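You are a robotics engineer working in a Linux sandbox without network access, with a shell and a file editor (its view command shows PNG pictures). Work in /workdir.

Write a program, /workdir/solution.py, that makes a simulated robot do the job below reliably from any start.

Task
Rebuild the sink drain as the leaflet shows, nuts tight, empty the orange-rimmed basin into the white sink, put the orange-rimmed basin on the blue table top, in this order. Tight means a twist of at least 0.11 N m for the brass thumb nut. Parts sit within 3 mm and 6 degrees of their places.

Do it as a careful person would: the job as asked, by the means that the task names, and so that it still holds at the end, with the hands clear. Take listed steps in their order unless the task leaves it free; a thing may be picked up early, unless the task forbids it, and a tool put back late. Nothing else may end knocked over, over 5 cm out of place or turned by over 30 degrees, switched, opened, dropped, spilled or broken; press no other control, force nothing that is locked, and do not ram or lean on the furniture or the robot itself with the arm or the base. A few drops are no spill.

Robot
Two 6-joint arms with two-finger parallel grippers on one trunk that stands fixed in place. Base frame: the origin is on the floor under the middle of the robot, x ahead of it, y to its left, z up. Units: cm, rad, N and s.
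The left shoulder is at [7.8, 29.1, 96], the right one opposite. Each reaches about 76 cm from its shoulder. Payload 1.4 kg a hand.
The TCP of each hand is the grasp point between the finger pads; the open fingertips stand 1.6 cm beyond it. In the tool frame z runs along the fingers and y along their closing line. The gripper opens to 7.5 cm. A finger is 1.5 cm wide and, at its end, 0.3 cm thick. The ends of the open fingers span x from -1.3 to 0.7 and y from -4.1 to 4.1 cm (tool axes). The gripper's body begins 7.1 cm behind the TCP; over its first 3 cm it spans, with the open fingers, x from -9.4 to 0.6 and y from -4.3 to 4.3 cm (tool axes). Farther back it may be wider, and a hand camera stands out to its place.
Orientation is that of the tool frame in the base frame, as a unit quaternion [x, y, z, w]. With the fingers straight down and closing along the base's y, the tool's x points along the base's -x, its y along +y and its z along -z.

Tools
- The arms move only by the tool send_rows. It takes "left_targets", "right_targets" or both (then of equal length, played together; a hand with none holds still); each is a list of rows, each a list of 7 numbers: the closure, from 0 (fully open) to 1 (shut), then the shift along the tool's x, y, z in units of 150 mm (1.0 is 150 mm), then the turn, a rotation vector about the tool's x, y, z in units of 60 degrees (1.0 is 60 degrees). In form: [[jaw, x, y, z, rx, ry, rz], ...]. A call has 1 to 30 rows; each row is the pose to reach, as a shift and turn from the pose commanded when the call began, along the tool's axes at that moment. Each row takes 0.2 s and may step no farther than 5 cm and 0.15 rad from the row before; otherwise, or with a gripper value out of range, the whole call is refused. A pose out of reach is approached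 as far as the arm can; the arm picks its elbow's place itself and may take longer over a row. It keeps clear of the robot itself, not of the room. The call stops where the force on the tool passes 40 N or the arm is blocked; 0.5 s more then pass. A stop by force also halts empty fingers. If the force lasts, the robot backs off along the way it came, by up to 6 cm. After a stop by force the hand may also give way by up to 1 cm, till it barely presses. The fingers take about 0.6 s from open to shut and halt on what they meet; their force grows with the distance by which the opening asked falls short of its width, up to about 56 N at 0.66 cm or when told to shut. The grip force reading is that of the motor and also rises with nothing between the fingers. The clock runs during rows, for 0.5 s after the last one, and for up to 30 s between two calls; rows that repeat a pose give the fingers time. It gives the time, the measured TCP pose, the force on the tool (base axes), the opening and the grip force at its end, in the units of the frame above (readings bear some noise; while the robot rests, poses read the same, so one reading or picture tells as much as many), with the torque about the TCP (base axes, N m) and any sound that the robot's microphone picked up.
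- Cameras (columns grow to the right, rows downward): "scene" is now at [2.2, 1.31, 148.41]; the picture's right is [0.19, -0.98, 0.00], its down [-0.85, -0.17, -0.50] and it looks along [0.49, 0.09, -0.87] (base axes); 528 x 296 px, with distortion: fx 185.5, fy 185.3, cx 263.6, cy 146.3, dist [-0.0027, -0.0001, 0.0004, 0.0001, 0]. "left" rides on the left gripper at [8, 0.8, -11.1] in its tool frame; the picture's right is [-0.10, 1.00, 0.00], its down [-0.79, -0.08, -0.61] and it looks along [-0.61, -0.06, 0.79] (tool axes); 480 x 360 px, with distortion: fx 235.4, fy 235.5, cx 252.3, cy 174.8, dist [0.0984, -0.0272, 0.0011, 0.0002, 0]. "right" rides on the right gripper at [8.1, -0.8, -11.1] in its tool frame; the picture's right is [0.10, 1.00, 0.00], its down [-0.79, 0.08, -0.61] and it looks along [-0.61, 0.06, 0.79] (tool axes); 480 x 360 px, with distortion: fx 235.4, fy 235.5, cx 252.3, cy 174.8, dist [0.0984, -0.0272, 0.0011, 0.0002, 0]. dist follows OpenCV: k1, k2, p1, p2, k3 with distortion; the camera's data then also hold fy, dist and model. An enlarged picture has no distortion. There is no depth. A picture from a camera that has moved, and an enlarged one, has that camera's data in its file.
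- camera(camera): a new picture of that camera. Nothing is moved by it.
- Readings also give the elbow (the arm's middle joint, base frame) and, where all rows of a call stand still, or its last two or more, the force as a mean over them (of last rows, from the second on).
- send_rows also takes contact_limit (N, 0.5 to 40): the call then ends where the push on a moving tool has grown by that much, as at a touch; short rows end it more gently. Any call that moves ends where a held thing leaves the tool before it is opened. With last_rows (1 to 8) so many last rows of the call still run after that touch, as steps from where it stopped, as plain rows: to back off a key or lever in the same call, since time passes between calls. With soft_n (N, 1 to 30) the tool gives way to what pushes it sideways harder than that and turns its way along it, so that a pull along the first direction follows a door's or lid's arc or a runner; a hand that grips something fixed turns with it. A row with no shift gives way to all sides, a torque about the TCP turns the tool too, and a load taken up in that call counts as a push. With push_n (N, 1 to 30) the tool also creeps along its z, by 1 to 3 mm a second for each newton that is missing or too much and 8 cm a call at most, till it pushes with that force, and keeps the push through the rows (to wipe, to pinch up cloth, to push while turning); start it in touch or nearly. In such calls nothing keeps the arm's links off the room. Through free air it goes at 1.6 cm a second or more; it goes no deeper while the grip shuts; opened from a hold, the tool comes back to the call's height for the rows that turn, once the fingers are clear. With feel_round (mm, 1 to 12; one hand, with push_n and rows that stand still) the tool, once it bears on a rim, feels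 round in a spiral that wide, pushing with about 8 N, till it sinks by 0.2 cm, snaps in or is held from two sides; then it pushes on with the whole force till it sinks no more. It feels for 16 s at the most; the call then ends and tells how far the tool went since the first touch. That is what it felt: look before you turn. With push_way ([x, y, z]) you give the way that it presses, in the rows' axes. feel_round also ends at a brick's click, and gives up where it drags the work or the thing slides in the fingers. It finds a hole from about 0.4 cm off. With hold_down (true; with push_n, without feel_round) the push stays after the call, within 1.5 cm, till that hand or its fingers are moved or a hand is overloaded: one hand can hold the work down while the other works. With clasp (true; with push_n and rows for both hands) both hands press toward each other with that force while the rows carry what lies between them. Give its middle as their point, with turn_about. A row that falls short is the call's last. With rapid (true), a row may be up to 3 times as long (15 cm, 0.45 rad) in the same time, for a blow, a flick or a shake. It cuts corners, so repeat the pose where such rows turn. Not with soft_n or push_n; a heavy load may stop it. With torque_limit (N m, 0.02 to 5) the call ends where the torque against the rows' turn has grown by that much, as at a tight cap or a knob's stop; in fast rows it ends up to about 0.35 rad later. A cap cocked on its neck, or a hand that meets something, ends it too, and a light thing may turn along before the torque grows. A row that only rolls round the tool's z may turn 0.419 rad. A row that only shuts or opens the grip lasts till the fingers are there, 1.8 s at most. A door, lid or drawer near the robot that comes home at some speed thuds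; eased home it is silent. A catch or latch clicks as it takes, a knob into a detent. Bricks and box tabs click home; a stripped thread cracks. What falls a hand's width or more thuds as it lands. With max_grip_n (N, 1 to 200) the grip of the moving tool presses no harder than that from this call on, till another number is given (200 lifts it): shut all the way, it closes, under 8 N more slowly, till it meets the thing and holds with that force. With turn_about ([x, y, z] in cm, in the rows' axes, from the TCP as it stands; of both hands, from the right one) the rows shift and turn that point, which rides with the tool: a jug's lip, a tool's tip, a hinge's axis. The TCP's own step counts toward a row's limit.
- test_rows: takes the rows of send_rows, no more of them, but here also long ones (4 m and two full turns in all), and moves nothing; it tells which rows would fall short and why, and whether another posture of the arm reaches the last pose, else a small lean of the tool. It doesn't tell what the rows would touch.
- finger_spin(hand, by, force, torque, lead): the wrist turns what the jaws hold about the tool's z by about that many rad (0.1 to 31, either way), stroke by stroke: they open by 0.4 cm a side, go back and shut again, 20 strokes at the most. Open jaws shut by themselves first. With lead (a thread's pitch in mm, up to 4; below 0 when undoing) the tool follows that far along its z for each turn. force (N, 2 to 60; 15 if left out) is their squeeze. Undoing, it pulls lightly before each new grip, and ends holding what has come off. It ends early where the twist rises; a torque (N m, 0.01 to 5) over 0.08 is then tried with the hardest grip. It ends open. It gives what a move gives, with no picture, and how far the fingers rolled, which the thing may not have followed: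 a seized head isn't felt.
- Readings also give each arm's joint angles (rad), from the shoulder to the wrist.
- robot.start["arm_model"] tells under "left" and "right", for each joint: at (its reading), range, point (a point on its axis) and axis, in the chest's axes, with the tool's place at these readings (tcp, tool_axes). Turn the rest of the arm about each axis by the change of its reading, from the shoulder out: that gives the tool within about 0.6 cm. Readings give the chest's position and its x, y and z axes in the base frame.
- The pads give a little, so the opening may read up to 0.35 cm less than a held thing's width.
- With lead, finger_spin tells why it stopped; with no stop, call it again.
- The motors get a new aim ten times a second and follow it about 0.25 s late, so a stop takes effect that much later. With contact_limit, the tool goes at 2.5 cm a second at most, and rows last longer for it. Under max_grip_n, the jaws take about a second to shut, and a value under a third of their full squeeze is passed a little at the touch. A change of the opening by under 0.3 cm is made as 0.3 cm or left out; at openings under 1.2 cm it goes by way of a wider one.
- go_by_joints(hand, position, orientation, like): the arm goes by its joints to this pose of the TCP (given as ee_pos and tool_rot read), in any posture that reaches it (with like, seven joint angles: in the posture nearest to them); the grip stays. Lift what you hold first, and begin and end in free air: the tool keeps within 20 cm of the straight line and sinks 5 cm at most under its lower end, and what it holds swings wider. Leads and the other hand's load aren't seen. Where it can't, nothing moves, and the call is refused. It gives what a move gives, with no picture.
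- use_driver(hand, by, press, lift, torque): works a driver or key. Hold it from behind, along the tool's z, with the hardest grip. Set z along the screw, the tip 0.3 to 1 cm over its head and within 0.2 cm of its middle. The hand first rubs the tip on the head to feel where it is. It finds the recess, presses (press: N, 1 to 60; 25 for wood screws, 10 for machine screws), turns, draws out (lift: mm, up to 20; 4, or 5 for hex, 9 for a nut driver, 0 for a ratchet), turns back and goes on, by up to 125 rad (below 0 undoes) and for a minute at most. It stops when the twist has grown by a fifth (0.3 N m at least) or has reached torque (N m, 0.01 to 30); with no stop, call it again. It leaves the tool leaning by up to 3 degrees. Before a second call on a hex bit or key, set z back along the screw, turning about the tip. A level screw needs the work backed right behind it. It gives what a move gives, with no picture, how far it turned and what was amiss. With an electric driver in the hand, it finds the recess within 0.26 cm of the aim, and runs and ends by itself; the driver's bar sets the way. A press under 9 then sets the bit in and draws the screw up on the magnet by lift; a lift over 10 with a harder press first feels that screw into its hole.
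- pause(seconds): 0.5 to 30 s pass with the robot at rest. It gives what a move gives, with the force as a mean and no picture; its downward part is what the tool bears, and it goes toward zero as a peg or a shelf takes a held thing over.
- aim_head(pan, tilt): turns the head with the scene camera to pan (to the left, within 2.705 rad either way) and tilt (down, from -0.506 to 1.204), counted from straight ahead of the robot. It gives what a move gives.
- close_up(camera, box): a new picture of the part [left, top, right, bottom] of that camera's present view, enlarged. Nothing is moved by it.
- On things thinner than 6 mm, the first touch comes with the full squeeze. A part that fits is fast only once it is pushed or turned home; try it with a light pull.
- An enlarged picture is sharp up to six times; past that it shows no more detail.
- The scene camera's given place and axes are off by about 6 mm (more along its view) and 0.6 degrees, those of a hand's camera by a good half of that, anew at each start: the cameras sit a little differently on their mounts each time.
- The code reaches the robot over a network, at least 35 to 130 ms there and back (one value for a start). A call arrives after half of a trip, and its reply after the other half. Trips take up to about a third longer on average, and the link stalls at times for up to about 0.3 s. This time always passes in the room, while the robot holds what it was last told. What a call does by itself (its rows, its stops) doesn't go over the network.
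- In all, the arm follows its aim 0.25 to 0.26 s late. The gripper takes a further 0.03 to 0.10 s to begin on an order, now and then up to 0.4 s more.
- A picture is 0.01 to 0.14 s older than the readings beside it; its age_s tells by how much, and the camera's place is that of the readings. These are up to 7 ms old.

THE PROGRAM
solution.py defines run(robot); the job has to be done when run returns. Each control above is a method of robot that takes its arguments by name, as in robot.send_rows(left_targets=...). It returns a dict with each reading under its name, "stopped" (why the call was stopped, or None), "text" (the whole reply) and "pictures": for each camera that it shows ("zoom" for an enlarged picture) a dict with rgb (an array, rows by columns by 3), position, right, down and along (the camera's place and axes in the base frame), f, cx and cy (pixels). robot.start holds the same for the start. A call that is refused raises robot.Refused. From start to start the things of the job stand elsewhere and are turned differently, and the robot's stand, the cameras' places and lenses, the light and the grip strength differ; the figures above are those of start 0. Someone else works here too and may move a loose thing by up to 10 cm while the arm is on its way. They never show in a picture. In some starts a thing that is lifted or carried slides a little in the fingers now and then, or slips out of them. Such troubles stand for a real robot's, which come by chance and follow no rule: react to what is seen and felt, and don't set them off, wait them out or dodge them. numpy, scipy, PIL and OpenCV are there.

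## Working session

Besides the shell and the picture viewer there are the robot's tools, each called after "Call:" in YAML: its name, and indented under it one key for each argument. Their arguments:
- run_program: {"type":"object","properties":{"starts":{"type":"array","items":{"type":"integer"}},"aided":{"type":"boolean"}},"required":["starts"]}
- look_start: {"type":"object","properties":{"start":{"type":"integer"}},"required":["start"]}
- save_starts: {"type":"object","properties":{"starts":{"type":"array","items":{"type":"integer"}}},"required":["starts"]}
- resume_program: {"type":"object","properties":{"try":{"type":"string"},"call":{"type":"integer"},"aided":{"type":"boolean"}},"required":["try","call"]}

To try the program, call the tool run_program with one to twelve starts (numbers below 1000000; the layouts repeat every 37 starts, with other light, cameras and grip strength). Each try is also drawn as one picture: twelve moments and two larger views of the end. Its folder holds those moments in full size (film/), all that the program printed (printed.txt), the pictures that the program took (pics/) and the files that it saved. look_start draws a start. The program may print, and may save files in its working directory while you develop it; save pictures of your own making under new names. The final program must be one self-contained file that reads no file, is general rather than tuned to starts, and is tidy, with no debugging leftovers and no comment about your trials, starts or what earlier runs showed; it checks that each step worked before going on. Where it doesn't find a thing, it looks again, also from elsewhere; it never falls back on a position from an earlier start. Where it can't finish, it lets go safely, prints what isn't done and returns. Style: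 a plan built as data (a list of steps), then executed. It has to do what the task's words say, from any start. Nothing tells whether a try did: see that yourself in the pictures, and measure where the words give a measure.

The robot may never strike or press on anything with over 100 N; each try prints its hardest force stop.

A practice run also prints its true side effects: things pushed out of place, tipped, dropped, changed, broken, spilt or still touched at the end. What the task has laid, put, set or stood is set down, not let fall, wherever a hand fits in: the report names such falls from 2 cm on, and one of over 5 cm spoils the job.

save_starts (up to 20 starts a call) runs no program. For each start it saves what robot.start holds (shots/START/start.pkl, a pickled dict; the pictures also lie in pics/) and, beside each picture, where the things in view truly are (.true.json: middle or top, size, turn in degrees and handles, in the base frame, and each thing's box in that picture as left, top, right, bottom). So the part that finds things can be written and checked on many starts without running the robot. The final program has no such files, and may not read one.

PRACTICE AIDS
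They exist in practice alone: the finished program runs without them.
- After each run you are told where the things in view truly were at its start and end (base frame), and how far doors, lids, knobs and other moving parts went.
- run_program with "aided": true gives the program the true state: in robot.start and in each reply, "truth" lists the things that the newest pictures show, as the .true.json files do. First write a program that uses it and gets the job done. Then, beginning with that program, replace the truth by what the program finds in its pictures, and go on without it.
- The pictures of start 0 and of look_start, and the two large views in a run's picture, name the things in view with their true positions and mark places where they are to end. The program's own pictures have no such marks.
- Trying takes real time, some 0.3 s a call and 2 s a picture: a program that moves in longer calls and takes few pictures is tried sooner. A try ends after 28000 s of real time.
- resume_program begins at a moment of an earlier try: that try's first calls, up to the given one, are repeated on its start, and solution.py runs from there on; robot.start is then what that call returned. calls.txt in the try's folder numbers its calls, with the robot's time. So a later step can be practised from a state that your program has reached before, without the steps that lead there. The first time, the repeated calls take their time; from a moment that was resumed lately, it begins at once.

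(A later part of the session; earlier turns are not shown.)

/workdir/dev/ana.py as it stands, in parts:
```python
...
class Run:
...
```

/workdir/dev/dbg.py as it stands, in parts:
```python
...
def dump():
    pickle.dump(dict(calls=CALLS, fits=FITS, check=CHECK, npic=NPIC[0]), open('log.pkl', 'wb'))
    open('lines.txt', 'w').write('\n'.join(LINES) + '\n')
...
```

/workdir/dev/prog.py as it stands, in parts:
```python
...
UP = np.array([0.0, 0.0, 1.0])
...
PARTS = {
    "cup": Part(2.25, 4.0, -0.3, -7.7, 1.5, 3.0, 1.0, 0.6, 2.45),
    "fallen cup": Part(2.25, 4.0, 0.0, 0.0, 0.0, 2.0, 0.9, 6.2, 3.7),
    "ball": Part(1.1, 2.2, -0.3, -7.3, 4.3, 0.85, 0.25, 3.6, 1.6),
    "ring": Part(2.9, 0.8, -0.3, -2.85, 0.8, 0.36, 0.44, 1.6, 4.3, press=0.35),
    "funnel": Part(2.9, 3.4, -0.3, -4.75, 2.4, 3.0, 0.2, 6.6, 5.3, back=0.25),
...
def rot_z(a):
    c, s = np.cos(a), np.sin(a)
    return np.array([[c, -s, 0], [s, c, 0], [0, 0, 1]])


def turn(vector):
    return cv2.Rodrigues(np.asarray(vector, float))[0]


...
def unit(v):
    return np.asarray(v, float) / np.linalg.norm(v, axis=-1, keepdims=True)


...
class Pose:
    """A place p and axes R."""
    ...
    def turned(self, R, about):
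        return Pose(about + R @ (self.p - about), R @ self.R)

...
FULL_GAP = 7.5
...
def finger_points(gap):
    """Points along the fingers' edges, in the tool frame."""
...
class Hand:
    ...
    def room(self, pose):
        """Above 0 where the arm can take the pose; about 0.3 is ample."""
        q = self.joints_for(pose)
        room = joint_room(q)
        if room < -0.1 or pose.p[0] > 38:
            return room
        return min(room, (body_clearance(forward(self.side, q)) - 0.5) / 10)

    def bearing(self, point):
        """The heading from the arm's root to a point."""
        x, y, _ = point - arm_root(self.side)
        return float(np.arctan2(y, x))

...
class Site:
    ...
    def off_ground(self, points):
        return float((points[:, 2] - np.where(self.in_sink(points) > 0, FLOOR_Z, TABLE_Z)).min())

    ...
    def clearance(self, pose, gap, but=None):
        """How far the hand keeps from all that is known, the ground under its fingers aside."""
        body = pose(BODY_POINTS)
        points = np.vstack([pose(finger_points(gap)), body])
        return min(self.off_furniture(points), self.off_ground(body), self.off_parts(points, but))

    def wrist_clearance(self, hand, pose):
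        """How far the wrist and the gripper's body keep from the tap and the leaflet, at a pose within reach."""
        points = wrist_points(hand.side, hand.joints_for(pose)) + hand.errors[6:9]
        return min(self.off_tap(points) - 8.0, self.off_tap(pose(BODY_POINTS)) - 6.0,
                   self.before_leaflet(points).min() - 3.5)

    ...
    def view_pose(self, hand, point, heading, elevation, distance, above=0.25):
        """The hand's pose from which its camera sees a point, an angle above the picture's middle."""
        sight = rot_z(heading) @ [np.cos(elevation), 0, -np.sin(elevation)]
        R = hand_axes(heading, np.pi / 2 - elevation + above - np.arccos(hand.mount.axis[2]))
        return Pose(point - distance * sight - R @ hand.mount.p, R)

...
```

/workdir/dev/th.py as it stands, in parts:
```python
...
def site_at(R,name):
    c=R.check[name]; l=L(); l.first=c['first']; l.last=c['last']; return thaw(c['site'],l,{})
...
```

View /workdir/runs/058_start35/film.png

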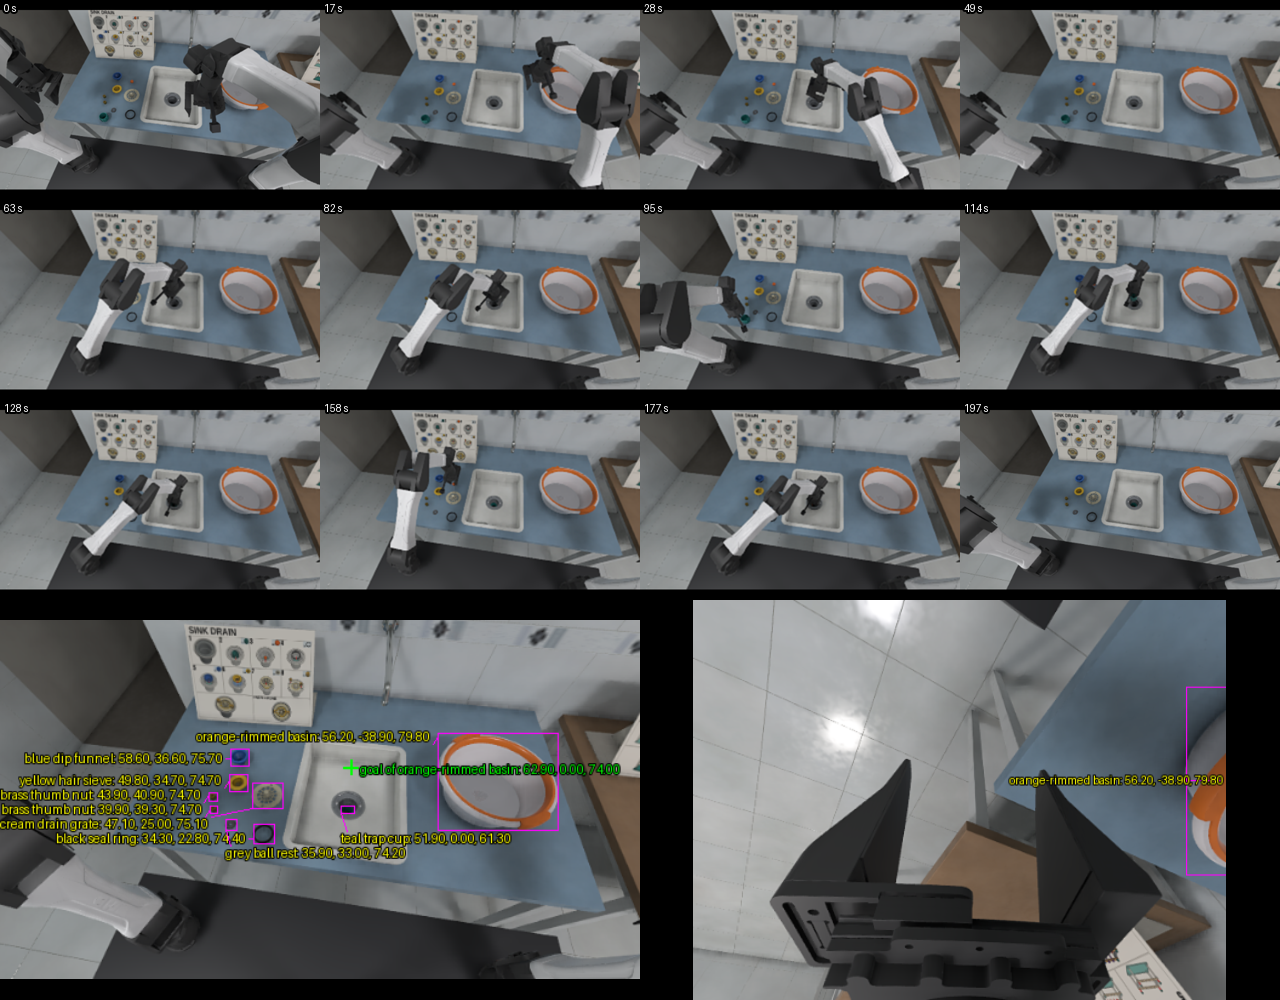

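```bash
cd /workdir
ls runs/058_start35 runs/058_start35/pics; tail -30 runs/058_start35/calls.txt | cut -c1-200; cat dev/fake.py; cat dev/th.py
```

```text
runs/058_start35:
calls.txt
film
film.png
pics
printed.txt
solution.py

runs/058_start35/pics:
000_left.json
000_left.png
000_right.json
000_right.png
000_scene.json
000_scene.png
005_scene.json
005_scene.png
006_zoom.json
006_zoom.png
007_zoom.json
007_zoom.png
012_zoom.json
012_zoom.png
015_zoom.json
015_zoom.png
017_zoom.json
017_zoom.png
021_zoom.json
021_zoom.png
025_zoom.json
025_zoom.png
029_zoom.json
029_zoom.png
037_zoom.json
037_zoom.png
040_zoom.json
040_zoom.png
042_zoom.json
042_zoom.png
046_zoom.json
046_zoom.png
050_zoom.json
050_zoom.png
054_zoom.json
054_zoom.png
057_zoom.json
057_zoom.png
059_zoom.json
059_zoom.png
064_zoom.json
064_zoom.png
072_zoom.json
072_zoom.png
077_zoom.json
077_zoom.png
080_zoom.json
080_zoom.png
097_zoom.json
097_zoom.png
101_zoom.json
101_zoom.png
105_zoom.json
105_zoom.png
109_zoom.json
109_zoom.png
116_zoom.json
116_zoom.png
121_zoom.json
121_zoom.png
124_zoom.json
124_zoom.png
145_zoom.json
145_zoom.png
146_zoom.json
146_zoom.png
147_zoom.json
147_zoom.png
148_zoom.json
148_zoom.png
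149_zoom.json
149_zoom.png
151_zoom.json
151_zoom.png
96 166.1 s send_rows
97 167.1 s send_rows
98 167.2 s close_up
99 168.3 s send_rows
100 169.1 s send_rows
101 169.2 s close_up
102 170.2 s send_rows
103 171.0 s send_rows
104 171.8 s send_rows
105 172.7 s send_rows
106 173.5 s send_rows
107 174.5 s send_rows
108 175.6 s send_rows
109 176.6 s send_rows
110 177.6 s send_rows
111 178.4 s send_rows
112 179.2 s send_rows
113 180.1 s send_rows
114 181.1 s send_rows
115 182.1 s send_rows
116 183.4 s send_rows
117 186.0 s send_rows
118 187.2 s send_rows
119 193.7 s send_rows
120 193.8 s close_up
121 194.3 s close_up
122 194.8 s close_up
123 195.4 s close_up
124 196.0 s close_up
125 196.6 s close_up
from th import *
class Fake:
    """ideal kinematic link: records the joint path"""
    def __init__(s,site):
        s.site=site; s.first=site.link.first; s.last=dict(site.link.last); s.path=[]
        site.link=s
        for h in site.hands.values(): h.link=s
    def call(s,ctl,**a):
        for n,h in s.site.hands.items():
            rows=a.get(n+'_targets')
            if not rows: continue
            prev=h.command
            for r in rows:
                P=h.command@Pose(np.array(r[1:4])*15,turn(np.array(r[4:])*np.pi/3))
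                for p in prev.steps_to(P,1.0,0.05):
                    q=inverse(h.side,p)
                    if q is not None: s.path.append((n,q,h.load))
                prev=P
            s.last[n+'_ee_pos']=P.p; s.last[n+'_tool_rot']=Rotation.from_matrix(P.R).as_quat()
            if q is not None: s.last[n+'_joint angles']=np.insert(q,2,0)
            s.last[n+'_finger_gap']=FULL_GAP*(1-rows[-1][0])
        s.last.update(stopped=None,text=''); return s.last
    def worst(s):
        site=s.site; w=[99,99,99]
        for n,q,load in s.path:
            h=site.hands[n]; pts=wrist_points(h.side,q)+h.errors[6:9]; T=h.true_pose(q)
            w=np.minimum(w,[site.off_tap(pts),site.before_leaflet(pts).min(),site.off_tap(T(HAND_POINTS))])
        s.path=[]; return w
from ana import *
import prog
def thaw(x, link, memo):
    if isinstance(x, tuple):
        if x[0] == '@link': return link
        if x[0] == '@ref': return memo[x[1]]
        if x[0] == '@tuple': return tuple(thaw(v, link, memo) for v in x[1])
        o = memo[x[1]] = object.__new__(getattr(prog,x[2])); o.__dict__.update({k: thaw(v, link, memo) for k, v in x[3].items()}); return o
    if isinstance(x, dict): return {k: thaw(v, link, memo) for k, v in x.items()}
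    if isinstance(x, list): return [thaw(v, link, memo) for v in x]
    return x
class L:
    def picture(s,*a): return s.pic
def site_at(R,name):
    c=R.check[name]; l=L(); l.first=c['first']; l.last=c['last']; return thaw(c['site'],l,{})
def truth_at(R,i):
    return {t['name'].split()[-1]:t for t in R.calls[i][2].get('truth',[])}
```

```bash
cd /workdir/dev; cat ana.py | head -60; cat build.sh; ls ../runs | tail -45 | tr '\n' ' '; cat src/f_basin.py
```

```text
from prog import *
import pickle,glob,json,sys,os
from mont import mont
np.set_printoptions(precision=2,suppress=True,linewidth=200)
def unpack(x): return Pose(x[1],x[2]) if isinstance(x,tuple) and len(x)==3 and isinstance(x[0],str) else x
def rundir(d):
    a=str(d).split('.'); return glob.glob('/workdir/runs/%03d_start%s'%(int(a[0]),a[1] if len(a)>1 else '*'))[0]
class Run:
    def __init__(s,d=-1):
        s.dir=rundir(d)
        s.__dict__.update(pickle.load(open(s.dir+'/log.pkl','rb'))); s.pics=sorted(glob.glob(s.dir+'/pics/*.png'),key=lambda f:int(os.path.basename(f).split('_')[0]))
        s.off=len(s.pics)-getattr(s,'npic',len(s.pics))
    def bgr(s,i): return cv2.imread(s.pics[i+s.off])
    def pic(s,i):
        p=json.load(open(s.pics[i+s.off][:-4]+'.json')); p['rgb']=s.bgr(i)[:,:,::-1]; return p
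    def view(s,m):
        v=View(s.pic(m['index']),m['white']); v.__dict__.update({k:unpack(x) for k,x in m.items()}); return v
def show(v): return (255*(v.image[:,:,::-1]/max(.6,np.percentile(v.image,99))).clip(0,1)**.8).astype(np.uint8)
def draw(v,kind,pose,im=None,rims=None,col=(0,0,255)):
    im=show(v) if im is None else im
    P=pose(outline(kind,pose,v.camera.p)[0])
    for u in v.pixels(P[v.sees(P)]): cv2.circle(im,tuple(np.int32(u*16).tolist()),10,col,-1,cv2.LINE_AA,4)
    return im
def pics(R,idx,cols=4,scale=0.7):
    ims=[]
    for i in idx:
        F=[f for f in R.fits if f['view']['index']==i]
        if F:
            v=R.view(F[-1]['view']); im=show(v); last={f['kind']:f for f in F}
            for f in last.values(): draw(R.view(f['view']),f['kind'],unpack(f['pose']),im,f['rims'] and [Rim(*r) for r in f['rims']],(0,0,255) if f['support']>.6 else (255,0,255))
        else: im=show(View(R.pic(i)))
        cv2.putText(im,str(i),(3,22),0,0.8,(0,255,0),2); ims.append(im)
    mont(ims,cols,scale=scale,gain=False)
if __name__=='__main__':
    pics(Run(sys.argv[1]),eval('np.r_[%s]'%sys.argv[2]),int(sys.argv[3]) if len(sys.argv)>3 else 4,float(sys.argv[4]) if len(sys.argv)>4 else 0.7)
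#!/bin/bash
# build.sh [extra files]: src/*.py + extras -> solution.py ; src only -> dev/prog.py (importable)
cd /workdir/dev; cat src/*.py > prog.py; cat prog.py "$@" > /workdir/solution.py; python3 -m py_compile /workdir/solution.py
052_start78 052_start79 052_start80 052_start81 053_start82 053_start83 053_start84 053_start85 053_start86 053_start87 053_start88 053_start89 054_start111 054_start112 054_start113 054_start114 054_start90 054_start91 054_start92 054_start93 055_start115 055_start116 055_start117 055_start118 055_start119 055_start120 055_start121 055_start122 056_start20 056_start21 056_start22 056_start23 056_start24 056_start25 056_start26 056_start27 057_start24 058_start28 058_start29 058_start30 058_start31 058_start32 058_start33 058_start34 058_start35 

# ------------------------------------------------------------------ the basin

BASIN_SHAPE = np.vstack([circle(radius, z, 24)
                         for radius, z in ((BASIN_RADIUS, 10.2), (14.5, BASIN_HEIGHT), (12.2, 5.0), (10.7, 0.0))])
LIP = np.array([14.0, 0.0, 11.5])
BASIN_WEIGHT, USUAL_WATER = 2.5, 4.2        # N
RIM_DEPTH = 5.8
CARRY_Z = 79.0
POUR_Z = 70.0
BRINK, DRY_TILT, FULL_TILT = 0.7, 1.36, 1.55        # no water runs yet; the last has run; the tilt that is aimed for
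THROW = np.array([2.8, -0.25, 0.0])         # where the stream lands, from the lip

# the tilt in each row: poured faster, the stream is wider than the drain; slower, it runs down the basin's wall
POUR_TILTS = np.interp(np.arange(1, 37), (0, 2, 4, 21, 30, 34, 36), (BRINK, 0.785, 0.835, 1.09, 1.28, 1.38, FULL_TILT))

# the grip's angle from the lip, the lip's direction, and how far past the drain the lip is before the tilt begins
POURS = [(grip, direction, ahead) for grip in np.radians([-150, -142, -135, -127])
         for direction in np.radians(np.arange(-97.5, -40, 7.5)) for ahead in (10.0, 4.0)]


def rim_grip(depth=RIM_DEPTH):
    """The tool's pose astride the rim on the basin's x axis, slanting in under its skirt."""
    along = np.array([-np.sin(0.65), 0.0, -np.cos(0.65)])
    closing = np.array([np.cos(0.65), 0.0, -np.sin(0.65)])
    R = np.c_[np.cross(closing, along), closing, along] @ rot_y(-0.36)
    return Pose(np.array([14.2, 0.0, 10.85]) + depth * along, R) @ Pose(-TIP)


def sags(hand, q, basin, water):
    """How far the joints give under the basin at a pose: for its own weight, and for so much water."""
    points, axes, _ = chain(hand.side, q)
    downhill = -basin.R[2, :2] / max(np.sin(basin.tilt), 1e-6)
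    gathered = np.interp(basin.tilt, (0, 0.2, 0.4, 1.3), (0, 4.2, 6.1, 10.5))
    pool = np.r_[downhill * gathered, min(3.3, 0.8 + 3 * basin.tilt)]
    levers = basin([5.5 * UP, pool])[:, None] - hand.errors[6:9] - points
    moments = 0.01 * (levers[..., 0] * axes[:, 1] - levers[..., 1] * axes[:, 0])
    return moments * JOINT_GIVE * [[BASIN_WEIGHT], [water * ramp(basin.tilt, 1.45, 0.95)]]


def basin_margin(site, hand, basin, held):
    """Above 0 where the arm can hold the basin at a pose, and both keep clear of everything."""
    tool = basin @ held.inverse()
    q = hand.joints_for(tool)
    if joint_room(q) < 0:
        return -1.0
    joints = chain(hand.side, q)[0]
    arm = np.vstack([np.linspace(joints[k], joints[k + 1], 6) for k in (1, 2, 3)] + [wrist_points(hand.side, q)])
    shape, body = basin(BASIN_SHAPE), tool(BODY_POINTS)
    command = q - sags(hand, q, basin, USUAL_WATER).sum(0)

    def off_other_arm(points):
        return level_distance(points, arm_root(-hand.side)).min() - 6.5

    clear = min(site.off_tap(np.vstack([shape, body])) - 1.5, site.off_tap(arm) - 5.0, site.before_leaflet(shape).min(),
                off_other_arm(shape), off_other_arm(body) - 1.0, off_other_arm(arm) - 5.0,
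                (np.abs(shape) - CHEST).max(1).min(), shape[:, 0].min() - 12.0, body_clearance(tool),
                body_clearance(forward(hand.side, command)),
                body[:, 2].min() - RIM_Z - 1.5, arm[:, 2].min() - RIM_Z - 6.0,
                np.linalg.norm(shape[:, None] - arm, axis=-1).min() - 5.0)
    return min(joint_room(q), joint_room(command), clear / 15)


def tilted(site, pour, tilt):
    """The basin's pose, its x axis through the grip, that sends the stream into the drain."""
    grip, direction, ahead = pour
    R = rot_z(direction)
    lip = site.drain + R[:, 0] * np.interp(tilt, (0, BRINK, 1.3, FULL_TILT), (ahead + 2.8, 0.0, 0.0, 1.8)) - R @ THROW
    basin = Pose(lip - R @ rot_y(tilt) @ LIP, R @ rot_y(tilt) @ rot_z(grip))
    points = basin(BASIN_SHAPE)
    least = np.maximum(max(POUR_Z, CARRY_Z - 13 * tilt), RIM_Z + 2.5 - 2.0 * np.maximum(0, site.in_sink(points) - 2.0))
    return basin.shifted(UP * (least - points[:, 2]).max())


def between(first, last):
    """Even steps from one pose of the basin to another."""
    return first.steps_to(last, 5.0, 0.25)


def least_margin(site, hand, poses, floor=0.0):
    least, held = 1.0, rim_grip().inverse()
    for pose in poses:
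        least = min(least, basin_margin(site, hand, pose, held))
        if least <= floor:
            break
    return least


def plan_pour(site, hand, foot, tabs):
    """Where to grip the basin and how to tilt it, with the widest margins: the grip's direction and the pour."""
    tilts = (FULL_TILT, 0.0, BRINK, 1.27, 0.98, 0.35)
    pours = [(least_margin(site, hand, (tilted(site, pour, tilt) for tilt in tilts)), pour) for pour in POURS]
    best = (0.0, None)
    for margin, pour in sorted(pours, key=lambda choice: -choice[0]):
        if margin <= best[0]:
            break
        over_sink = tilted(site, pour, 0.0)
        for yaw in np.arange(-np.pi, np.pi, 0.1):
            place = Pose(foot, rot_z(yaw))
            if abs(wrap(yaw - tabs, np.pi)) > 0.6 and hand.room(place @ rim_grip(-4.0)) > 0.05:
                lifted = place.shifted(UP * (CARRY_Z - TABLE_Z))
                merit = (min(margin, least_margin(site, hand, [place, lifted] + between(lifted, over_sink), best[0]))
                         - 0.01 * abs(wrap(yaw - over_sink.yaw)))
                best = (merit, (yaw, pour)) if merit > best[0] else best
    if best[1] is None:
        raise Trouble("the arm cannot pour from where the basin stands")
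    return best[1]


def basin_in(site, view):
    """The foot of the basin that a picture shows on the table, or None."""
    places = grid(site.drain[:2] - (45, 85), site.drain[:2] + (50, 10), TABLE_Z, 0.5)
    foot, score = best_patch(places, patch_scores(view, "basin", places))
    if score < 0.3:
        return None
    found = fit(view, "basin", fit(view, "basin", Pose(foot), 0.8, 0.02).pose, 0.4, 0.02)
    return found.pose.p if found.good() and found.pose.tilt < 0.1 and abs(found.pose.p[2] - TABLE_Z) < 3.5 else None


def find_basin(site):
    for reach in (0, 15):
        view = site.head_view(site.drain[0] + np.array([-25 - reach, 28 + reach]),
                              site.drain[1] + np.array([-68, -15 + reach]), [TABLE_Z, TABLE_Z + BASIN_HEIGHT])
        foot = basin_in(site, view)
        if foot is not None:
            return np.r_[foot[:2], TABLE_Z]
    raise Trouble("the basin was not found")


def grip_basin(site):
    """Shut the right hand on the basin's rim.  Gives the pour that this grip was chosen for."""
    hand = site.hands["right"]
    foot = find_basin(site)
    hand.ask_gap(5.0)
    site.go_to_see(hand, foot + BASIN_HEIGHT * UP, 0.0, 0.8, 36.0)
    view = hand.look()
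    foot = basin_in(site, view)
    if foot is None:
        raise Trouble("the basin is not where it was seen")
    yaw, pour = plan_pour(site, hand, foot, find_tabs(view, foot))
    place = Pose(foot, rot_z(yaw))
    site.travel(hand, place @ rim_grip(-4.0))
    hand.creep(place @ rim_grip(-3.0))
    found = fit(hand.look(), "basin", place, 0.5, 0.01)
    if not found.good(0.5, 0.1) or norm(found.pose.p - place.p) > 2.5:
        raise Trouble("the basin is not where it was seen")
    place = Pose(found.pose.p, place.R)
    for depth in (-1.5, 0.5, 2.5, 4.3, RIM_DEPTH):
        miss = hand.creep(place @ rim_grip(depth))
    site.basin_way, hand.held = [place], hand.pose().inverse() @ place
    hand.set_gap(0.0, rows=3, max_grip_n=200)
    if norm(miss) > 0.8 or not 1.5 < hand.gap < 3.4:
        raise Trouble("the fingers missed the basin's rim")
    hand.load = "basin"
    return pour


def under_load(site, hand, basin, share=1.0):
    """The command with which the arm, bearing a share of the basin's weight, has it at a pose."""
    q = hand.joints_for(basin @ hand.held.inverse())
    if q is None:
        raise Trouble("the basin is out of the arm's reach")
    return forward(hand.side, q - share * sags(hand, q, basin, site.water).sum(0))


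def carry(site, poses, shares=1.0):
    """Take the basin through poses, one in each row.  True if the arm was not stopped."""
    hand = site.hands["right"]
    done = hand.send([under_load(site, hand, *step) for step in zip(poses, np.broadcast_to(shares, len(poses)))])
    if done:
        hand.goal = poses[-1] @ hand.held.inverse()
    elif np.isscalar(shares):
        hand.command = hand.aim = under_load(site, hand, hand.goal @ hand.held)
    return done


def shift_weight(site, first, last, lift=0.0):
    """Change the share of the standing basin's weight that the arm bears.  True if it was not stopped."""
    return all(carry(site, [site.basin_way[0].shifted(UP * lift * ramp(share, 0.67, 1.0)) for share in shares], shares)
               for shares in np.linspace(first, last, 7)[1:].reshape(3, 2))


def carry_to(site, pose, speed=8.0, watch=False):
    """Take the basin to a pose on a straight line, in short calls, between which the grip is checked."""
    hand = site.hands["right"]
    for _ in range(3):
        poses, whole = (hand.goal @ hand.held).steps_to(pose, 0.2 * speed, 0.01 * speed), True
        while poses and whole and hand.holds():
            poses, whole = poses[8:], carry(site, poses[:8])
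            if watch:
                sight_basin_held(hand)
        if whole:
            return
    raise Trouble("the arm was stopped with the basin")


def weigh(site, hand):
    """Tell from how far the joints give how much water the basin holds."""
    q = hand.joints_at(hand.reading())
    own, each_newton = sags(hand, q, hand.pose() @ hand.held, 1.0)
    give = q - hand.joints_at(hand.command) - own
    site.water = max(0.0, float(give @ each_newton / (each_newton @ each_newton)))


def sight_basin_held(hand):
    """See by its far rim how the basin has swung in the fingers, and take that into account."""
    view = hand.look()
    pivot = view.tool(-UP)
    found = fit(view, "basin", view.tool @ hand.held, 0.1, (0.03, 0.1),
                lambda points: np.linalg.norm(points - pivot, axis=1) > 19, pivot)
    held = view.tool.inverse() @ found.pose
    if not found.good(0.3, 0.1) or hand.gap < 1.5 or norm(held.axis - rim_grip().inverse().axis) > 0.25:
        raise Trouble("the basin slid in the fingers")
    hand.held = held


def pour_out(site, pour):
    """Lift the gripped basin, bring it over the sink, and tilt it evenly till it is empty."""
    hand, place = site.hands["right"], site.basin_way[0]
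    if not shift_weight(site, 0.0, 1.0, lift=1.2):
        hand.load = None
        raise Trouble("the arm was stopped as it took the basin's weight")
    for height in (2.5, CARRY_Z - TABLE_Z):
        carry_to(site, place.shifted(UP * height), 3.0, watch=True)
        weigh(site, hand)
    site.basin_way.append(place.shifted(UP * (CARRY_Z - TABLE_Z)))
    for tilt in (0.0, BRINK / 2, BRINK):
        carry_to(site, tilted(site, pour, tilt), watch=True)
        site.basin_way.append(tilted(site, pour, tilt))
    whole = carry(site, [tilted(site, pour, tilt) for tilt in POUR_TILTS])
    site.link.call("pause", seconds=3.0)
    reached = (hand.pose() @ hand.held).tilt
    site.basin_way += [tilted(site, pour, tilt) for tilt in (1.0, 1.28) if tilt < reached]
    sight_basin_held(hand)
    if not whole or (hand.pose() @ hand.held).tilt < DRY_TILT:
        raise Trouble("the basin was not tilted far enough")
    site.water = 0.0


def set_basin_down(site):
    """Take the basin back the way it came, set it down, and draw the fingers off its rim."""
    hand = site.hands["right"]
    if not site.basin_way:
        return
    while len(site.basin_way) > 1:
        carry_to(site, site.basin_way[-1])
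        site.basin_way.pop()
    carry_to(site, site.basin_way[0].shifted(UP * 0.3), 3.0)
    if hand.holds():
        shift_weight(site, 1.0, 0.0)
    hand.load, site.basin_way = None, []
    hand.set_gap(5.0, rows=3)
    hand.move(hand.goal @ rim_grip().inverse() @ rim_grip(-4.0), 5.0)


def empty_basin(site):
    for tries_left in (3, 2, 1, 0):
        try:
            return pour_out(site, grip_basin(site))
        except Trouble as trouble:
            if not tries_left:
                raise
            print("Going at it again, as %s." % trouble)
            set_basin_down(site)


def put_basin_down(site):
    """Set the basin down where it stood, and check that it stands there."""
    set_basin_down(site)
    foot = find_basin(site)
    if abs(foot[1] - site.drain[1]) > TABLE_SIDE - 5 or site.in_sink(foot) > -8:
        raise Trouble("the basin does not stand on the table top")
```

```bash
cd /workdir/dev; ./build.sh; cat > i1.py <<'E'
from th import *
import pickle,copy
S=[]
for r in ['53.%d'%s for s in range(82,90)]+['55.%d'%s for s in range(115,123)]+['54.%d'%s for s in (90,91,92,93,111,112,113,114)]:
    try:
        R=Run(r); s=site_at(R,'3'); S.append(s); print(r,s.drain,[h.errors[:9].round(3) for h in s.hands.values()])
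    except Exception as e: print(r,e)
pickle.dump([(s.drain,s.leaflet,[(h.errors,h.mount.p,h.mount.R) for h in s.hands.values()]) for s in S],open('i1.pkl','wb'))
E
python3 i1.py; grep -h "blue table top" -o -r /workdir/shots/*/pics/000_scene.true.json | wc -l; ls /workdir/shots | tr '\n' ' '
```

```text
53.82 [42.39 -0.47 67.  ] [array([-0.02,  0.01,  0.01,  0.04, -0.04,  0.02,  1.78, -0.17,  0.44]), array([ 0.  , -0.  ,  0.01, -0.01,  0.02,  0.02,  0.45, -0.3 ,  0.56])]
53.83 [37.32 -9.42 67.  ] [array([-0.02,  0.  ,  0.01, -0.  , -0.03, -0.07,  0.51,  0.24,  0.56]), array([ 0.01, -0.  ,  0.  ,  0.03,  0.01, -0.03,  1.14,  0.41,  0.22])]
53.84 [43.4   6.05 67.  ] [array([ 0.  , -0.  ,  0.01,  0.04,  0.04, -0.1 ,  2.35,  0.41,  0.51]), array([-0.  ,  0.  ,  0.01,  0.04,  0.02, -0.04,  2.5 ,  1.18,  0.34])]
53.85 [41.43 -9.23 67.  ] [array([-0.01,  0.01,  0.  ,  0.04,  0.04, -0.06,  0.05,  0.09,  0.34]), array([ 0.01, -0.01, -0.  , -0.04,  0.03, -0.02, -1.36,  0.93,  0.3 ])]
53.86 [51.22  5.41 67.  ] [array([-0.01, -0.  ,  0.  , -0.02,  0.  , -0.01, -1.32,  0.11,  0.56]), array([ 0.01, -0.01,  0.  , -0.03,  0.  ,  0.03, -1.27, -0.2 ,  0.19])]
53.87 [47.94  5.59 67.  ] [array([-0.03, -0.01,  0.01, -0.03, -0.04, -0.02,  0.18,  0.46,  0.51]), array([ 0.01, -0.  ,  0.  , -0.03,  0.04, -0.01,  0.34,  0.8 ,  0.35])]
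53.88 [47.12  0.71 67.  ] [array([-0.01, -0.  , -0.  ,  0.01, -0.  , -0.  ,  0.3 ,  0.36,  0.17]), array([ 0.01, -0.  , -0.  ,  0.01, -0.01, -0.01,  0.9 ,  0.15,  0.18])]
53.89 [42.93 -5.56 67.  ] [array([-0.01, -0.  ,  0.01, -0.03,  0.03,  0.03,  0.16, -0.93,  0.52]), array([-0.01, -0.  ,  0.  , -0.02, -0.01,  0.02,  0.73, -0.68,  0.46])]
55.115 [50.76 -9.96 67.  ] [array([-0.01, -0.01, -0.01,  0.04,  0.01, -0.09, -0.73, -0.51,  0.  ]), array([ 0.01, -0.  ,  0.01,  0.02,  0.04,  0.01, -0.46,  0.44,  0.33])]
55.116 [ 47.1  -10.07  67.  ] [array([ 0.01, -0.  ,  0.  , -0.03,  0.04,  0.  , -0.32, -0.2 ,  0.38]), array([-0.01, -0.  ,  0.  , -0.01,  0.  ,  0.02, -0.08,  0.02,  0.34])]
55.117 [42.47  0.19 67.  ] [array([-0.01, -0.  ,  0.01, -0.02,  0.03, -0.04,  0.03, -0.49,  0.53]), array([ 0.  , -0.  ,  0.01,  0.03,  0.03,  0.06,  1.56,  0.27,  0.55])]
55.118 [47.34 -4.15 67.  ] [array([-0.01,  0.  ,  0.01,  0.01,  0.03,  0.01,  0.45,  0.17,  0.54]), array([-0.  , -0.  ,  0.01,  0.03, -0.  , -0.08,  1.67,  0.97,  0.52])]
55.119 [41.96  0.22 67.  ] [array([-0.01,  0.  ,  0.02,  0.04, -0.04,  0.02,  1.61,  0.83,  0.51]), array([-0.  , -0.01,  0.01, -0.01,  0.03,  0.01, -0.1 ,  0.53,  0.52])]
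55.120 [ 36.68 -10.83  67.  ] [array([-0.02,  0.  ,  0.01, -0.  , -0.02, -0.06, -0.13, -1.07,  0.48]), array([ 0.01, -0.  ,  0.01,  0.02,  0.01, -0.03,  0.67, -0.93,  0.42])]
55.121 [42.7   5.45 67.  ] [array([ 0.01,  0.  ,  0.01,  0.04,  0.03, -0.09,  2.04, -0.08,  0.57]), array([-0.  ,  0.  ,  0.01,  0.04,  0.01, -0.05,  1.93,  0.77,  0.28])]
55.122 [ 41.3  -10.51  67.  ] [array([-0.01,  0.  ,  0.  ,  0.03,  0.04, -0.06, -0.13, -1.15,  0.36]), array([ 0.01, -0.01,  0.01, -0.04,  0.04, -0.02, -1.51, -0.  ,  0.44])]
54.90 [ 53.3 -10.2  67. ] [array([-0.02,  0.01,  0.01,  0.01, -0.01,  0.02,  1.39, -0.2 ,  0.5 ]), array([-0.02, -0.  , -0.  , -0.01, -0.05, -0.02,  0.93, -0.14,  0.36])]
54.91 [46.75 -4.77 67.  ] [array([ 0.  , -0.  ,  0.01, -0.  ,  0.04,  0.02, -0.25,  0.05,  0.33]), array([ 0.  , -0.  ,  0.01, -0.  ,  0.03,  0.01,  0.02,  0.38,  0.56])]
54.92 '3'
54.93 '3'
54.111 [45.85 -4.94 67.  ] [array([-0.01, -0.01,  0.  , -0.03,  0.03,  0.02, -1.85, -0.37,  0.46]), array([ 0.01, -0.  ,  0.  , -0.01,  0.02,  0.03, -1.03, -0.21,  0.26])]
54.112 [47.57 -4.98 67.  ] [array([-0.02, -0.  , -0.01, -0.04,  0.  , -0.04, -1.31, -0.39,  0.06]), array([-0.01, -0.  ,  0.01, -0.02, -0.01,  0.07,  0.24, -0.17,  0.47])]
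54.113 '3'
54.114 [46.98  5.51 67.  ] [array([-0.01, -0.  ,  0.01,  0.  ,  0.01, -0.01,  0.13,  0.06,  0.56]), array([ 0.01, -0.01, -0.01, -0.05, -0.03, -0.02, -0.84, -0.53,  0.37])]
27
0 1 10 11 12 122 13 14 15 159 16 17 18 19 196 2 233 270 3 4 48 5 6 7 8 85 9 
```

```bash
cd /workdir/dev; cat > i2.py <<'E'
from th import *
import pickle,copy,time
D=pickle.load(open('i1.pkl','rb'))
R=Run('53.86'); site=site_at(R,'3'); site.loose=[]
def setup(k,true):
    d,leaf,H=D[k]
    t=np.array([36.9+5*round((d[0]-36.9)/5),5*round(d[1]/5),67])
    site.drain=np.r_[true,67]+(d-t); site.leaflet=None
    for h,(e,p,Rm) in zip(site.hands.values(),H): h.errors=e; h.mount=Pose(p,Rm)
def above(point,dist=23.0,ab=0.42):
    best=0
    for hand in site.hands.values():
        for el in np.arange(1.4,0.8,-0.05):
            if el<=best: break
            if any(hand.room(p)>0.08 and site.clearance(p,FULL_GAP)>2 and site.wrist_clearance(hand,p)>0.5 for p in (site.view_pose(hand,point,hand.bearing(point)+t,el,dist,ab) for t in (0,.5,-.5,1,-1,1.4,-1.4))): best=el; break
    return best
if __name__=='__main__':
  for x in (36.9,41.9,46.9,51.9):
    for y in (-10,-5,0,5):
        out=[]
        for k in range(len(D)):
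            setup(k,(x,y)); out.append(above(site.drain+PARTS['ball'].seat*UP))
        print(x,y,np.round(out,2))
E
time python3 i2.py
```

```text
36.9 -10 [1.4 1.4 1.4 1.4 1.4 1.4 1.4 1.4 1.4 1.4 1.4 1.4 1.4 1.4 1.4 1.4 1.4 1.4 1.4 1.4 1.4]
36.9 -5 [1.4 1.4 1.4 1.4 1.4 1.4 1.4 1.4 1.4 1.4 1.4 1.4 1.4 1.4 1.4 1.4 1.4 1.4 1.4 1.4 1.4]
36.9 0 [1.4 1.4 1.4 1.4 1.4 1.4 1.4 1.4 1.4 1.4 1.4 1.4 1.4 1.4 1.4 1.4 1.4 1.4 1.4 1.4 1.4]
36.9 5 [1.4 1.4 1.4 1.4 1.4 1.4 1.4 1.4 1.4 1.4 1.4 1.4 1.4 1.4 1.4 1.4 1.4 1.4 1.4 1.4 1.4]
41.9 -10 [1.4 1.4 1.4 1.4 1.4 1.4 1.4 1.4 1.4 1.4 1.4 1.4 1.4 1.4 1.4 1.4 1.4 1.4 1.4 1.4 1.4]
41.9 -5 [1.4 1.4 1.4 1.4 1.4 1.4 1.4 1.4 1.4 1.4 1.4 1.4 1.4 1.4 1.4 1.4 1.4 1.4 1.4 1.4 1.4]
41.9 0 [1.4 1.4 1.4 1.4 1.4 1.4 1.4 1.4 1.4 1.4 1.4 1.4 1.4 1.4 1.4 1.4 1.4 1.4 1.4 1.4 1.4]
41.9 5 [1.4 1.4 1.4 1.4 1.4 1.4 1.4 1.4 1.4 1.4 1.4 1.4 1.4 1.4 1.4 1.4 1.4 1.4 1.4 1.4 1.4]
46.9 -10 [1.4  1.4  1.4  1.4  1.4  1.4  1.4  1.35 1.4  1.35 1.4  1.4  1.4  1.4  1.4  1.4  1.4  1.4  1.4  1.35 1.4 ]
46.9 -5 [1.35 1.4  1.4  1.35 1.35 1.35 1.4  1.35 1.4  1.35 1.4  1.4  1.4  1.4  1.4  1.35 1.4  1.4  1.35 1.35 1.35]
46.9 0 [1.4  1.35 1.4  1.35 1.35 1.35 1.35 1.35 1.35 1.35 1.35 1.35 1.4  1.35 1.4  1.35 1.4  1.35 1.35 1.35 1.35]
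46.9 5 [1.4 1.4 1.4 1.4 1.4 1.4 1.4 1.4 1.4 1.4 1.4 1.4 1.4 1.4 1.4 1.4 1.4 1.4 1.4 1.4 1.4]
51.9 -10 [1.4  1.35 1.35 1.35 1.35 1.35 1.35 1.35 1.35 1.35 1.35 1.35 1.35 1.35 1.35 1.35 1.4  1.35 1.35 1.35 1.35]
51.9 -5 [1.3  1.35 1.35 1.25 1.2  1.25 1.3  1.25 1.35 1.25 1.35 1.35 1.3  1.35 1.35 1.25 1.25 1.3  1.3  1.25 1.15]
51.9 0 [1.1  1.1  1.1  1.1  1.05 1.05 1.05 1.05 1.1  1.05 1.1  1.1  1.1  1.1  1.15 1.1  1.05 1.05 1.05 1.05 1.1 ]
51.9 5 [1.35 1.3  1.35 1.35 1.25 1.2  1.3  1.25 1.35 1.25 1.25 1.3  1.35 1.3  1.35 1.35 1.3  1.3  1.25 1.15 1.3 ]
real	0m2.802s
user	0m2.670s
sys	0m0.135s
```

```bash
cd /workdir/dev; cat > i3.py <<'E'
from i2 import *
for true in ((51.9,0),(51.9,-5),(51.9,5)):
  for k in (4,6,19):
    setup(k,true); point=site.drain+PARTS['ball'].seat*UP
    print(true,k)
    for dist in (17,19,21,23,26):
        row=[]
        for ab in (0.2,0.3,0.42,0.5,0.55):
            best=(0,)
            for hand in site.hands.values():
                for el in np.arange(1.4,0.8,-0.05):
                    if el<=best[0]: break
                    for t in np.arange(-1.8,1.81,0.2):
                        p=site.view_pose(hand,point,hand.bearing(point)+t,el,dist,ab)
                        if hand.room(p)>0.08 and site.clearance(p,FULL_GAP)>2 and site.wrist_clearance(hand,p)>0.5 and site.off_ground(p(finger_points(7.5)))>2.0: best=(round(el,2),hand.name[0],round(t,1)); break
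            row.append(best)
        print('  ',dist,row)
E
time python3 i3.py | sed 's/np.float64//g'
```

```text
(51.9, 0) 4
   17 [(0,), (0,), (0,), (0,), (0,)]
   19 [(0,), (0,), (0,), (0,), (0,)]
   21 [(0,), (0,), (0,), (0,), ((1.1), 'l', (-0.8))]
   23 [(0,), (0,), ((1.4), 'l', (-1.8)), ((1.1), 'l', (-0.8)), ((1.1), 'l', (-1.0))]
   26 [((1.4), 'l', (-1.8)), ((1.4), 'l', (-1.8)), ((1.4), 'l', (-1.8)), ((1.1), 'l', (-1.0)), ((1.15), 'l', (-0.8))]
(51.9, 0) 6
   17 [(0,), (0,), (0,), (0,), (0,)]
   19 [(0,), (0,), (0,), (0,), (0,)]
   21 [(0,), (0,), (0,), (0,), ((1.1), 'l', (-1.2))]
   23 [(0,), (0,), ((1.4), 'l', (-1.8)), ((1.4), 'l', (-1.8)), ((1.4), 'l', (-1.8))]
   26 [((1.4), 'l', (-1.8)), ((1.4), 'l', (-1.8)), ((1.4), 'l', (-1.8)), ((1.4), 'l', (-1.8)), ((1.4), 'l', (-1.8))]
(51.9, 0) 19
   17 [(0,), (0,), (0,), (0,), (0,)]
   19 [(0,), (0,), (0,), (0,), (0,)]
   21 [(0,), (0,), (0,), (0,), ((1.1), 'r', (-0.0))]
   23 [(0,), (0,), ((1.05), 'r', (-0.4)), ((1.1), 'r', (-0.0)), ((1.1), 'l', (-0.6))]
   26 [((1.0), 'r', (-0.4)), ((1.05), 'r', (-0.2)), ((1.1), 'r', (-0.2)), ((1.1), 'l', (-0.6)), ((1.15), 'r', (-0.2))]
(51.9, -5) 4
   17 [(0,), (0,), (0,), (0,), (0,)]
   19 [(0,), (0,), (0,), (0,), (0,)]
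   21 [(0,), (0,), (0,), (0,), ((1.2), 'r', (1.0))]
   23 [(0,), (0,), ((1.4), 'r', (1.8)), ((1.4), 'r', (-1.8)), ((1.4), 'r', (-1.8))]
   26 [((1.4), 'r', (-1.8)), ((1.4), 'r', (-1.8)), ((1.4), 'r', (1.6)), ((1.4), 'r', (1.6)), ((1.4), 'r', (1.6))]
(51.9, -5) 6
   17 [(0,), (0,), (0,), (0,), (0,)]
   19 [(0,), (0,), (0,), (0,), (0,)]
   21 [(0,), (0,), (0,), (0,), ((1.2), 'r', (-1.8))]
   23 [(0,), (0,), ((1.4), 'r', (1.8)), ((1.4), 'r', (-1.8)), ((1.4), 'r', (-1.8))]
   26 [((1.4), 'r', (-1.8)), ((1.4), 'r', (-1.8)), ((1.4), 'r', (1.6)), ((1.4), 'r', (1.6)), ((1.4), 'r', (1.4))]
(51.9, -5) 19
   17 [(0,), (0,), (0,), (0,), (0,)]
   19 [(0,), (0,), (0,), (0,), (0,)]
   21 [(0,), (0,), (0,), (0,), ((1.2), 'r', (0.8))]
   23 [(0,), (0,), ((1.4), 'r', (1.8)), ((1.4), 'r', (-1.8)), ((1.4), 'r', (-1.8))]
   26 [((1.4), 'r', (-1.8)), ((1.4), 'r', (-1.8)), ((1.4), 'r', (1.6)), ((1.4), 'r', (1.6)), ((1.4), 'r', (1.6))]
(51.9, 5) 4
   17 [(0,), (0,), (0,), (0,), (0,)]
   19 [(0,), (0,), (0,), (0,), (0,)]
   21 [(0,), (0,), (0,), (0,), ((1.15), 'l', (-1.8))]
   23 [(0,), (0,), ((1.4), 'l', (-1.8)), ((1.4), 'l', (-1.8)), ((1.4), 'l', (-1.8))]
   26 [((1.4), 'l', (-1.8)), ((1.4), 'l', (-1.8)), ((1.4), 'l', (-1.8)), ((1.4), 'l', (-1.8)), ((1.4), 'l', (-1.8))]
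(51.9, 5) 6
   17 [(0,), (0,), (0,), (0,), (0,)]
   19 [(0,), (0,), (0,), (0,), (0,)]
   21 [(0,), (0,), (0,), (0,), ((1.15), 'l', (-1.8))]
   23 [(0,), (0,), ((1.4), 'l', (-1.8)), ((1.4), 'l', (-1.8)), ((1.4), 'l', (-1.8))]
   26 [((1.4), 'l', (-1.8)), ((1.4), 'l', (-1.8)), ((1.4), 'l', (-1.8)), ((1.4), 'l', (-1.8)), ((1.4), 'l', (-1.8))]
(51.9, 5) 19
   17 [(0,), (0,), (0,), (0,), (0,)]
   19 [(0,), (0,), (0,), (0,), (0,)]
   21 [(0,), (0,), (0,), (0,), ((1.2), 'l', (-1.8))]
   23 [(0,), (0,), ((1.4), 'l', (-1.8)), ((1.4), 'l', (-1.8)), ((1.4), 'l', (-1.8))]
   26 [((1.4), 'l', (-1.8)), ((1.4), 'l', (-1.8)), ((1.4), 'l', (-1.8)), ((1.4), 'l', (-1.8)), ((1.4), 'l', (-1.8))]
real	0m17.007s
user	0m15.943s
sys	0m0.096s
```

```bash
cd /workdir/dev; cat > i4.py <<'E'
from i2 import *
def above2(point):
    for tilt in np.arange(0.05,0.6,0.05):
        for hand in site.hands.values():
            sw=turn(-tilt*rot_z(hand.bearing(point))[:,1])
            for t in (0,.5,-.5,1,-1,1.4,-1.4,1.7,-1.7):
                p=site.view_pose(hand,point,hand.bearing(point)+t,1.45,23,0.42).turned(sw,point)
                if hand.room(p)>0.08 and site.clearance(p,FULL_GAP)>2 and site.wrist_clearance(hand,p)>0.5:
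                    return '%.2f%s%+.1f'%(np.arcsin(unit(p(hand.mount.p)-point)[2]),hand.name[0],t)
for x in (36.9,46.9,51.9,54):
    for y in (-10,-5,0,5):
        out=[]
        for k in range(0,len(D),2):
            setup(k,(x,y)); out.append(above2(site.drain+PARTS['ball'].seat*UP))
        print(x,y,*out)
E
time python3 i4.py
```

```text
36.9 -10 1.43l+1.4 1.43l+1.4 1.43l-1.4 1.43l+1.4 1.43l+1.4 1.43l+1.4 1.43l+1.4 1.43l+1.4 1.43l+1.4 1.43l-1.4 1.43l+1.4
36.9 -5 1.43l+1.4 1.43l+1.4 1.43l+1.4 1.43l+1.4 1.43l+1.4 1.43l+1.4 1.43l+1.4 1.43l+1.4 1.45l-1.7 1.42l+1.0 1.43l+1.4
36.9 0 1.45l-1.7 1.42l+1.0 1.42l+1.0 1.42l+1.0 1.42l+1.0 1.42l+1.0 1.45l-1.7 1.42l+1.0 1.45l-1.7 1.42l+1.0 1.42l+1.0
36.9 5 1.40l+0.0 1.42l+1.0 1.40l+0.0 1.40l+0.0 1.42l+1.0 1.42l+1.0 1.42l+1.0 1.42l+1.0 1.40l+0.0 1.42l+1.0 1.40l+0.0
46.9 -10 1.42l-1.7 1.42l-1.7 1.42l-1.7 1.42l-1.7 1.42l-1.7 1.42l-1.7 1.42l-1.7 1.42l-1.7 1.36r-0.5 1.42l-1.7 1.42l-1.7
46.9 -5 1.40l-1.4 1.40l-1.4 1.45l-1.7 1.40l-1.4 1.45l-1.7 1.40l-1.4 1.45r+1.7 1.45r+1.7 1.45r+1.7 1.45l-1.7 1.45l-1.7
46.9 0 1.42l-1.7 1.45r+1.7 1.45r+1.7 1.42l-1.7 1.45r+1.7 1.42l-1.7 1.45r+1.7 1.45r+1.7 1.45r+1.7 1.40l-1.4 1.45r+1.7
46.9 5 1.42l+1.0 1.42l+1.0 1.45r+1.7 1.45r+1.7 1.45r+1.7 1.38l+1.0 1.42l+1.0 1.42l+1.0 1.45r+1.7 1.45r+1.7 1.45r+1.7
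51.9 -10 1.36r+1.4 1.36r+1.4 1.36r+1.4 1.36r+1.4 1.36r+1.4 1.36r+1.4 1.36r+1.4 1.36r+1.4 1.40r+1.4 1.36r+1.4 1.36r+1.4
51.9 -5 1.42l-1.7 1.42l-1.7 1.42r+1.7 1.42r+1.7 1.42l-1.7 1.42r+1.7 1.42r+1.7 1.42l-1.7 1.40r+1.4 1.42r+1.7 1.42l-1.7
51.9 0 1.42l-1.7 1.45r+1.7 1.45r+1.7 1.42l-1.7 1.45r+1.7 1.42l-1.7 1.45r+1.7 1.45r+1.7 1.45r+1.7 1.42l-1.7 1.42l-1.7
51.9 5 1.42l-1.7 1.42l-1.7 1.42l-1.7 1.42l-1.7 1.42r+1.7 1.42l-1.7 1.42l-1.7 1.42l-1.7 1.42l-1.7 1.42l-1.7 1.42l-1.7
54 -10 1.36r+1.4 1.36r+1.4 1.36r+1.4 1.36r+1.4 1.36r+1.4 1.36r+1.4 1.36r+1.4 1.36r+1.4 1.40r+1.4 1.36r+1.4 1.36r+1.4
54 -5 1.42r+1.7 1.42r+1.7 1.42r+1.7 1.42r+1.7 1.42r+1.7 1.42r+1.7 1.42r+1.7 1.42r+1.7 1.42r+1.7 1.42r+1.7 1.42r+1.7
54 0 1.42l-1.7 1.42l-1.7 1.42l-1.7 1.42l-1.7 1.45r+1.7 1.42l-1.7 1.42l-1.7 1.45r+1.7 1.42l-1.7 1.42l-1.7 1.42l-1.7
54 5 1.42l-1.7 1.42l-1.7 1.42l-1.7 1.42l-1.7 1.36l-1.4 1.36l-1.4 1.42l-1.7 1.42l-1.7 1.36l-1.4 1.42l-1.7 1.42l-1.7
real	0m1.:00s
user	0m1.847s
sys	0m0.113s
```

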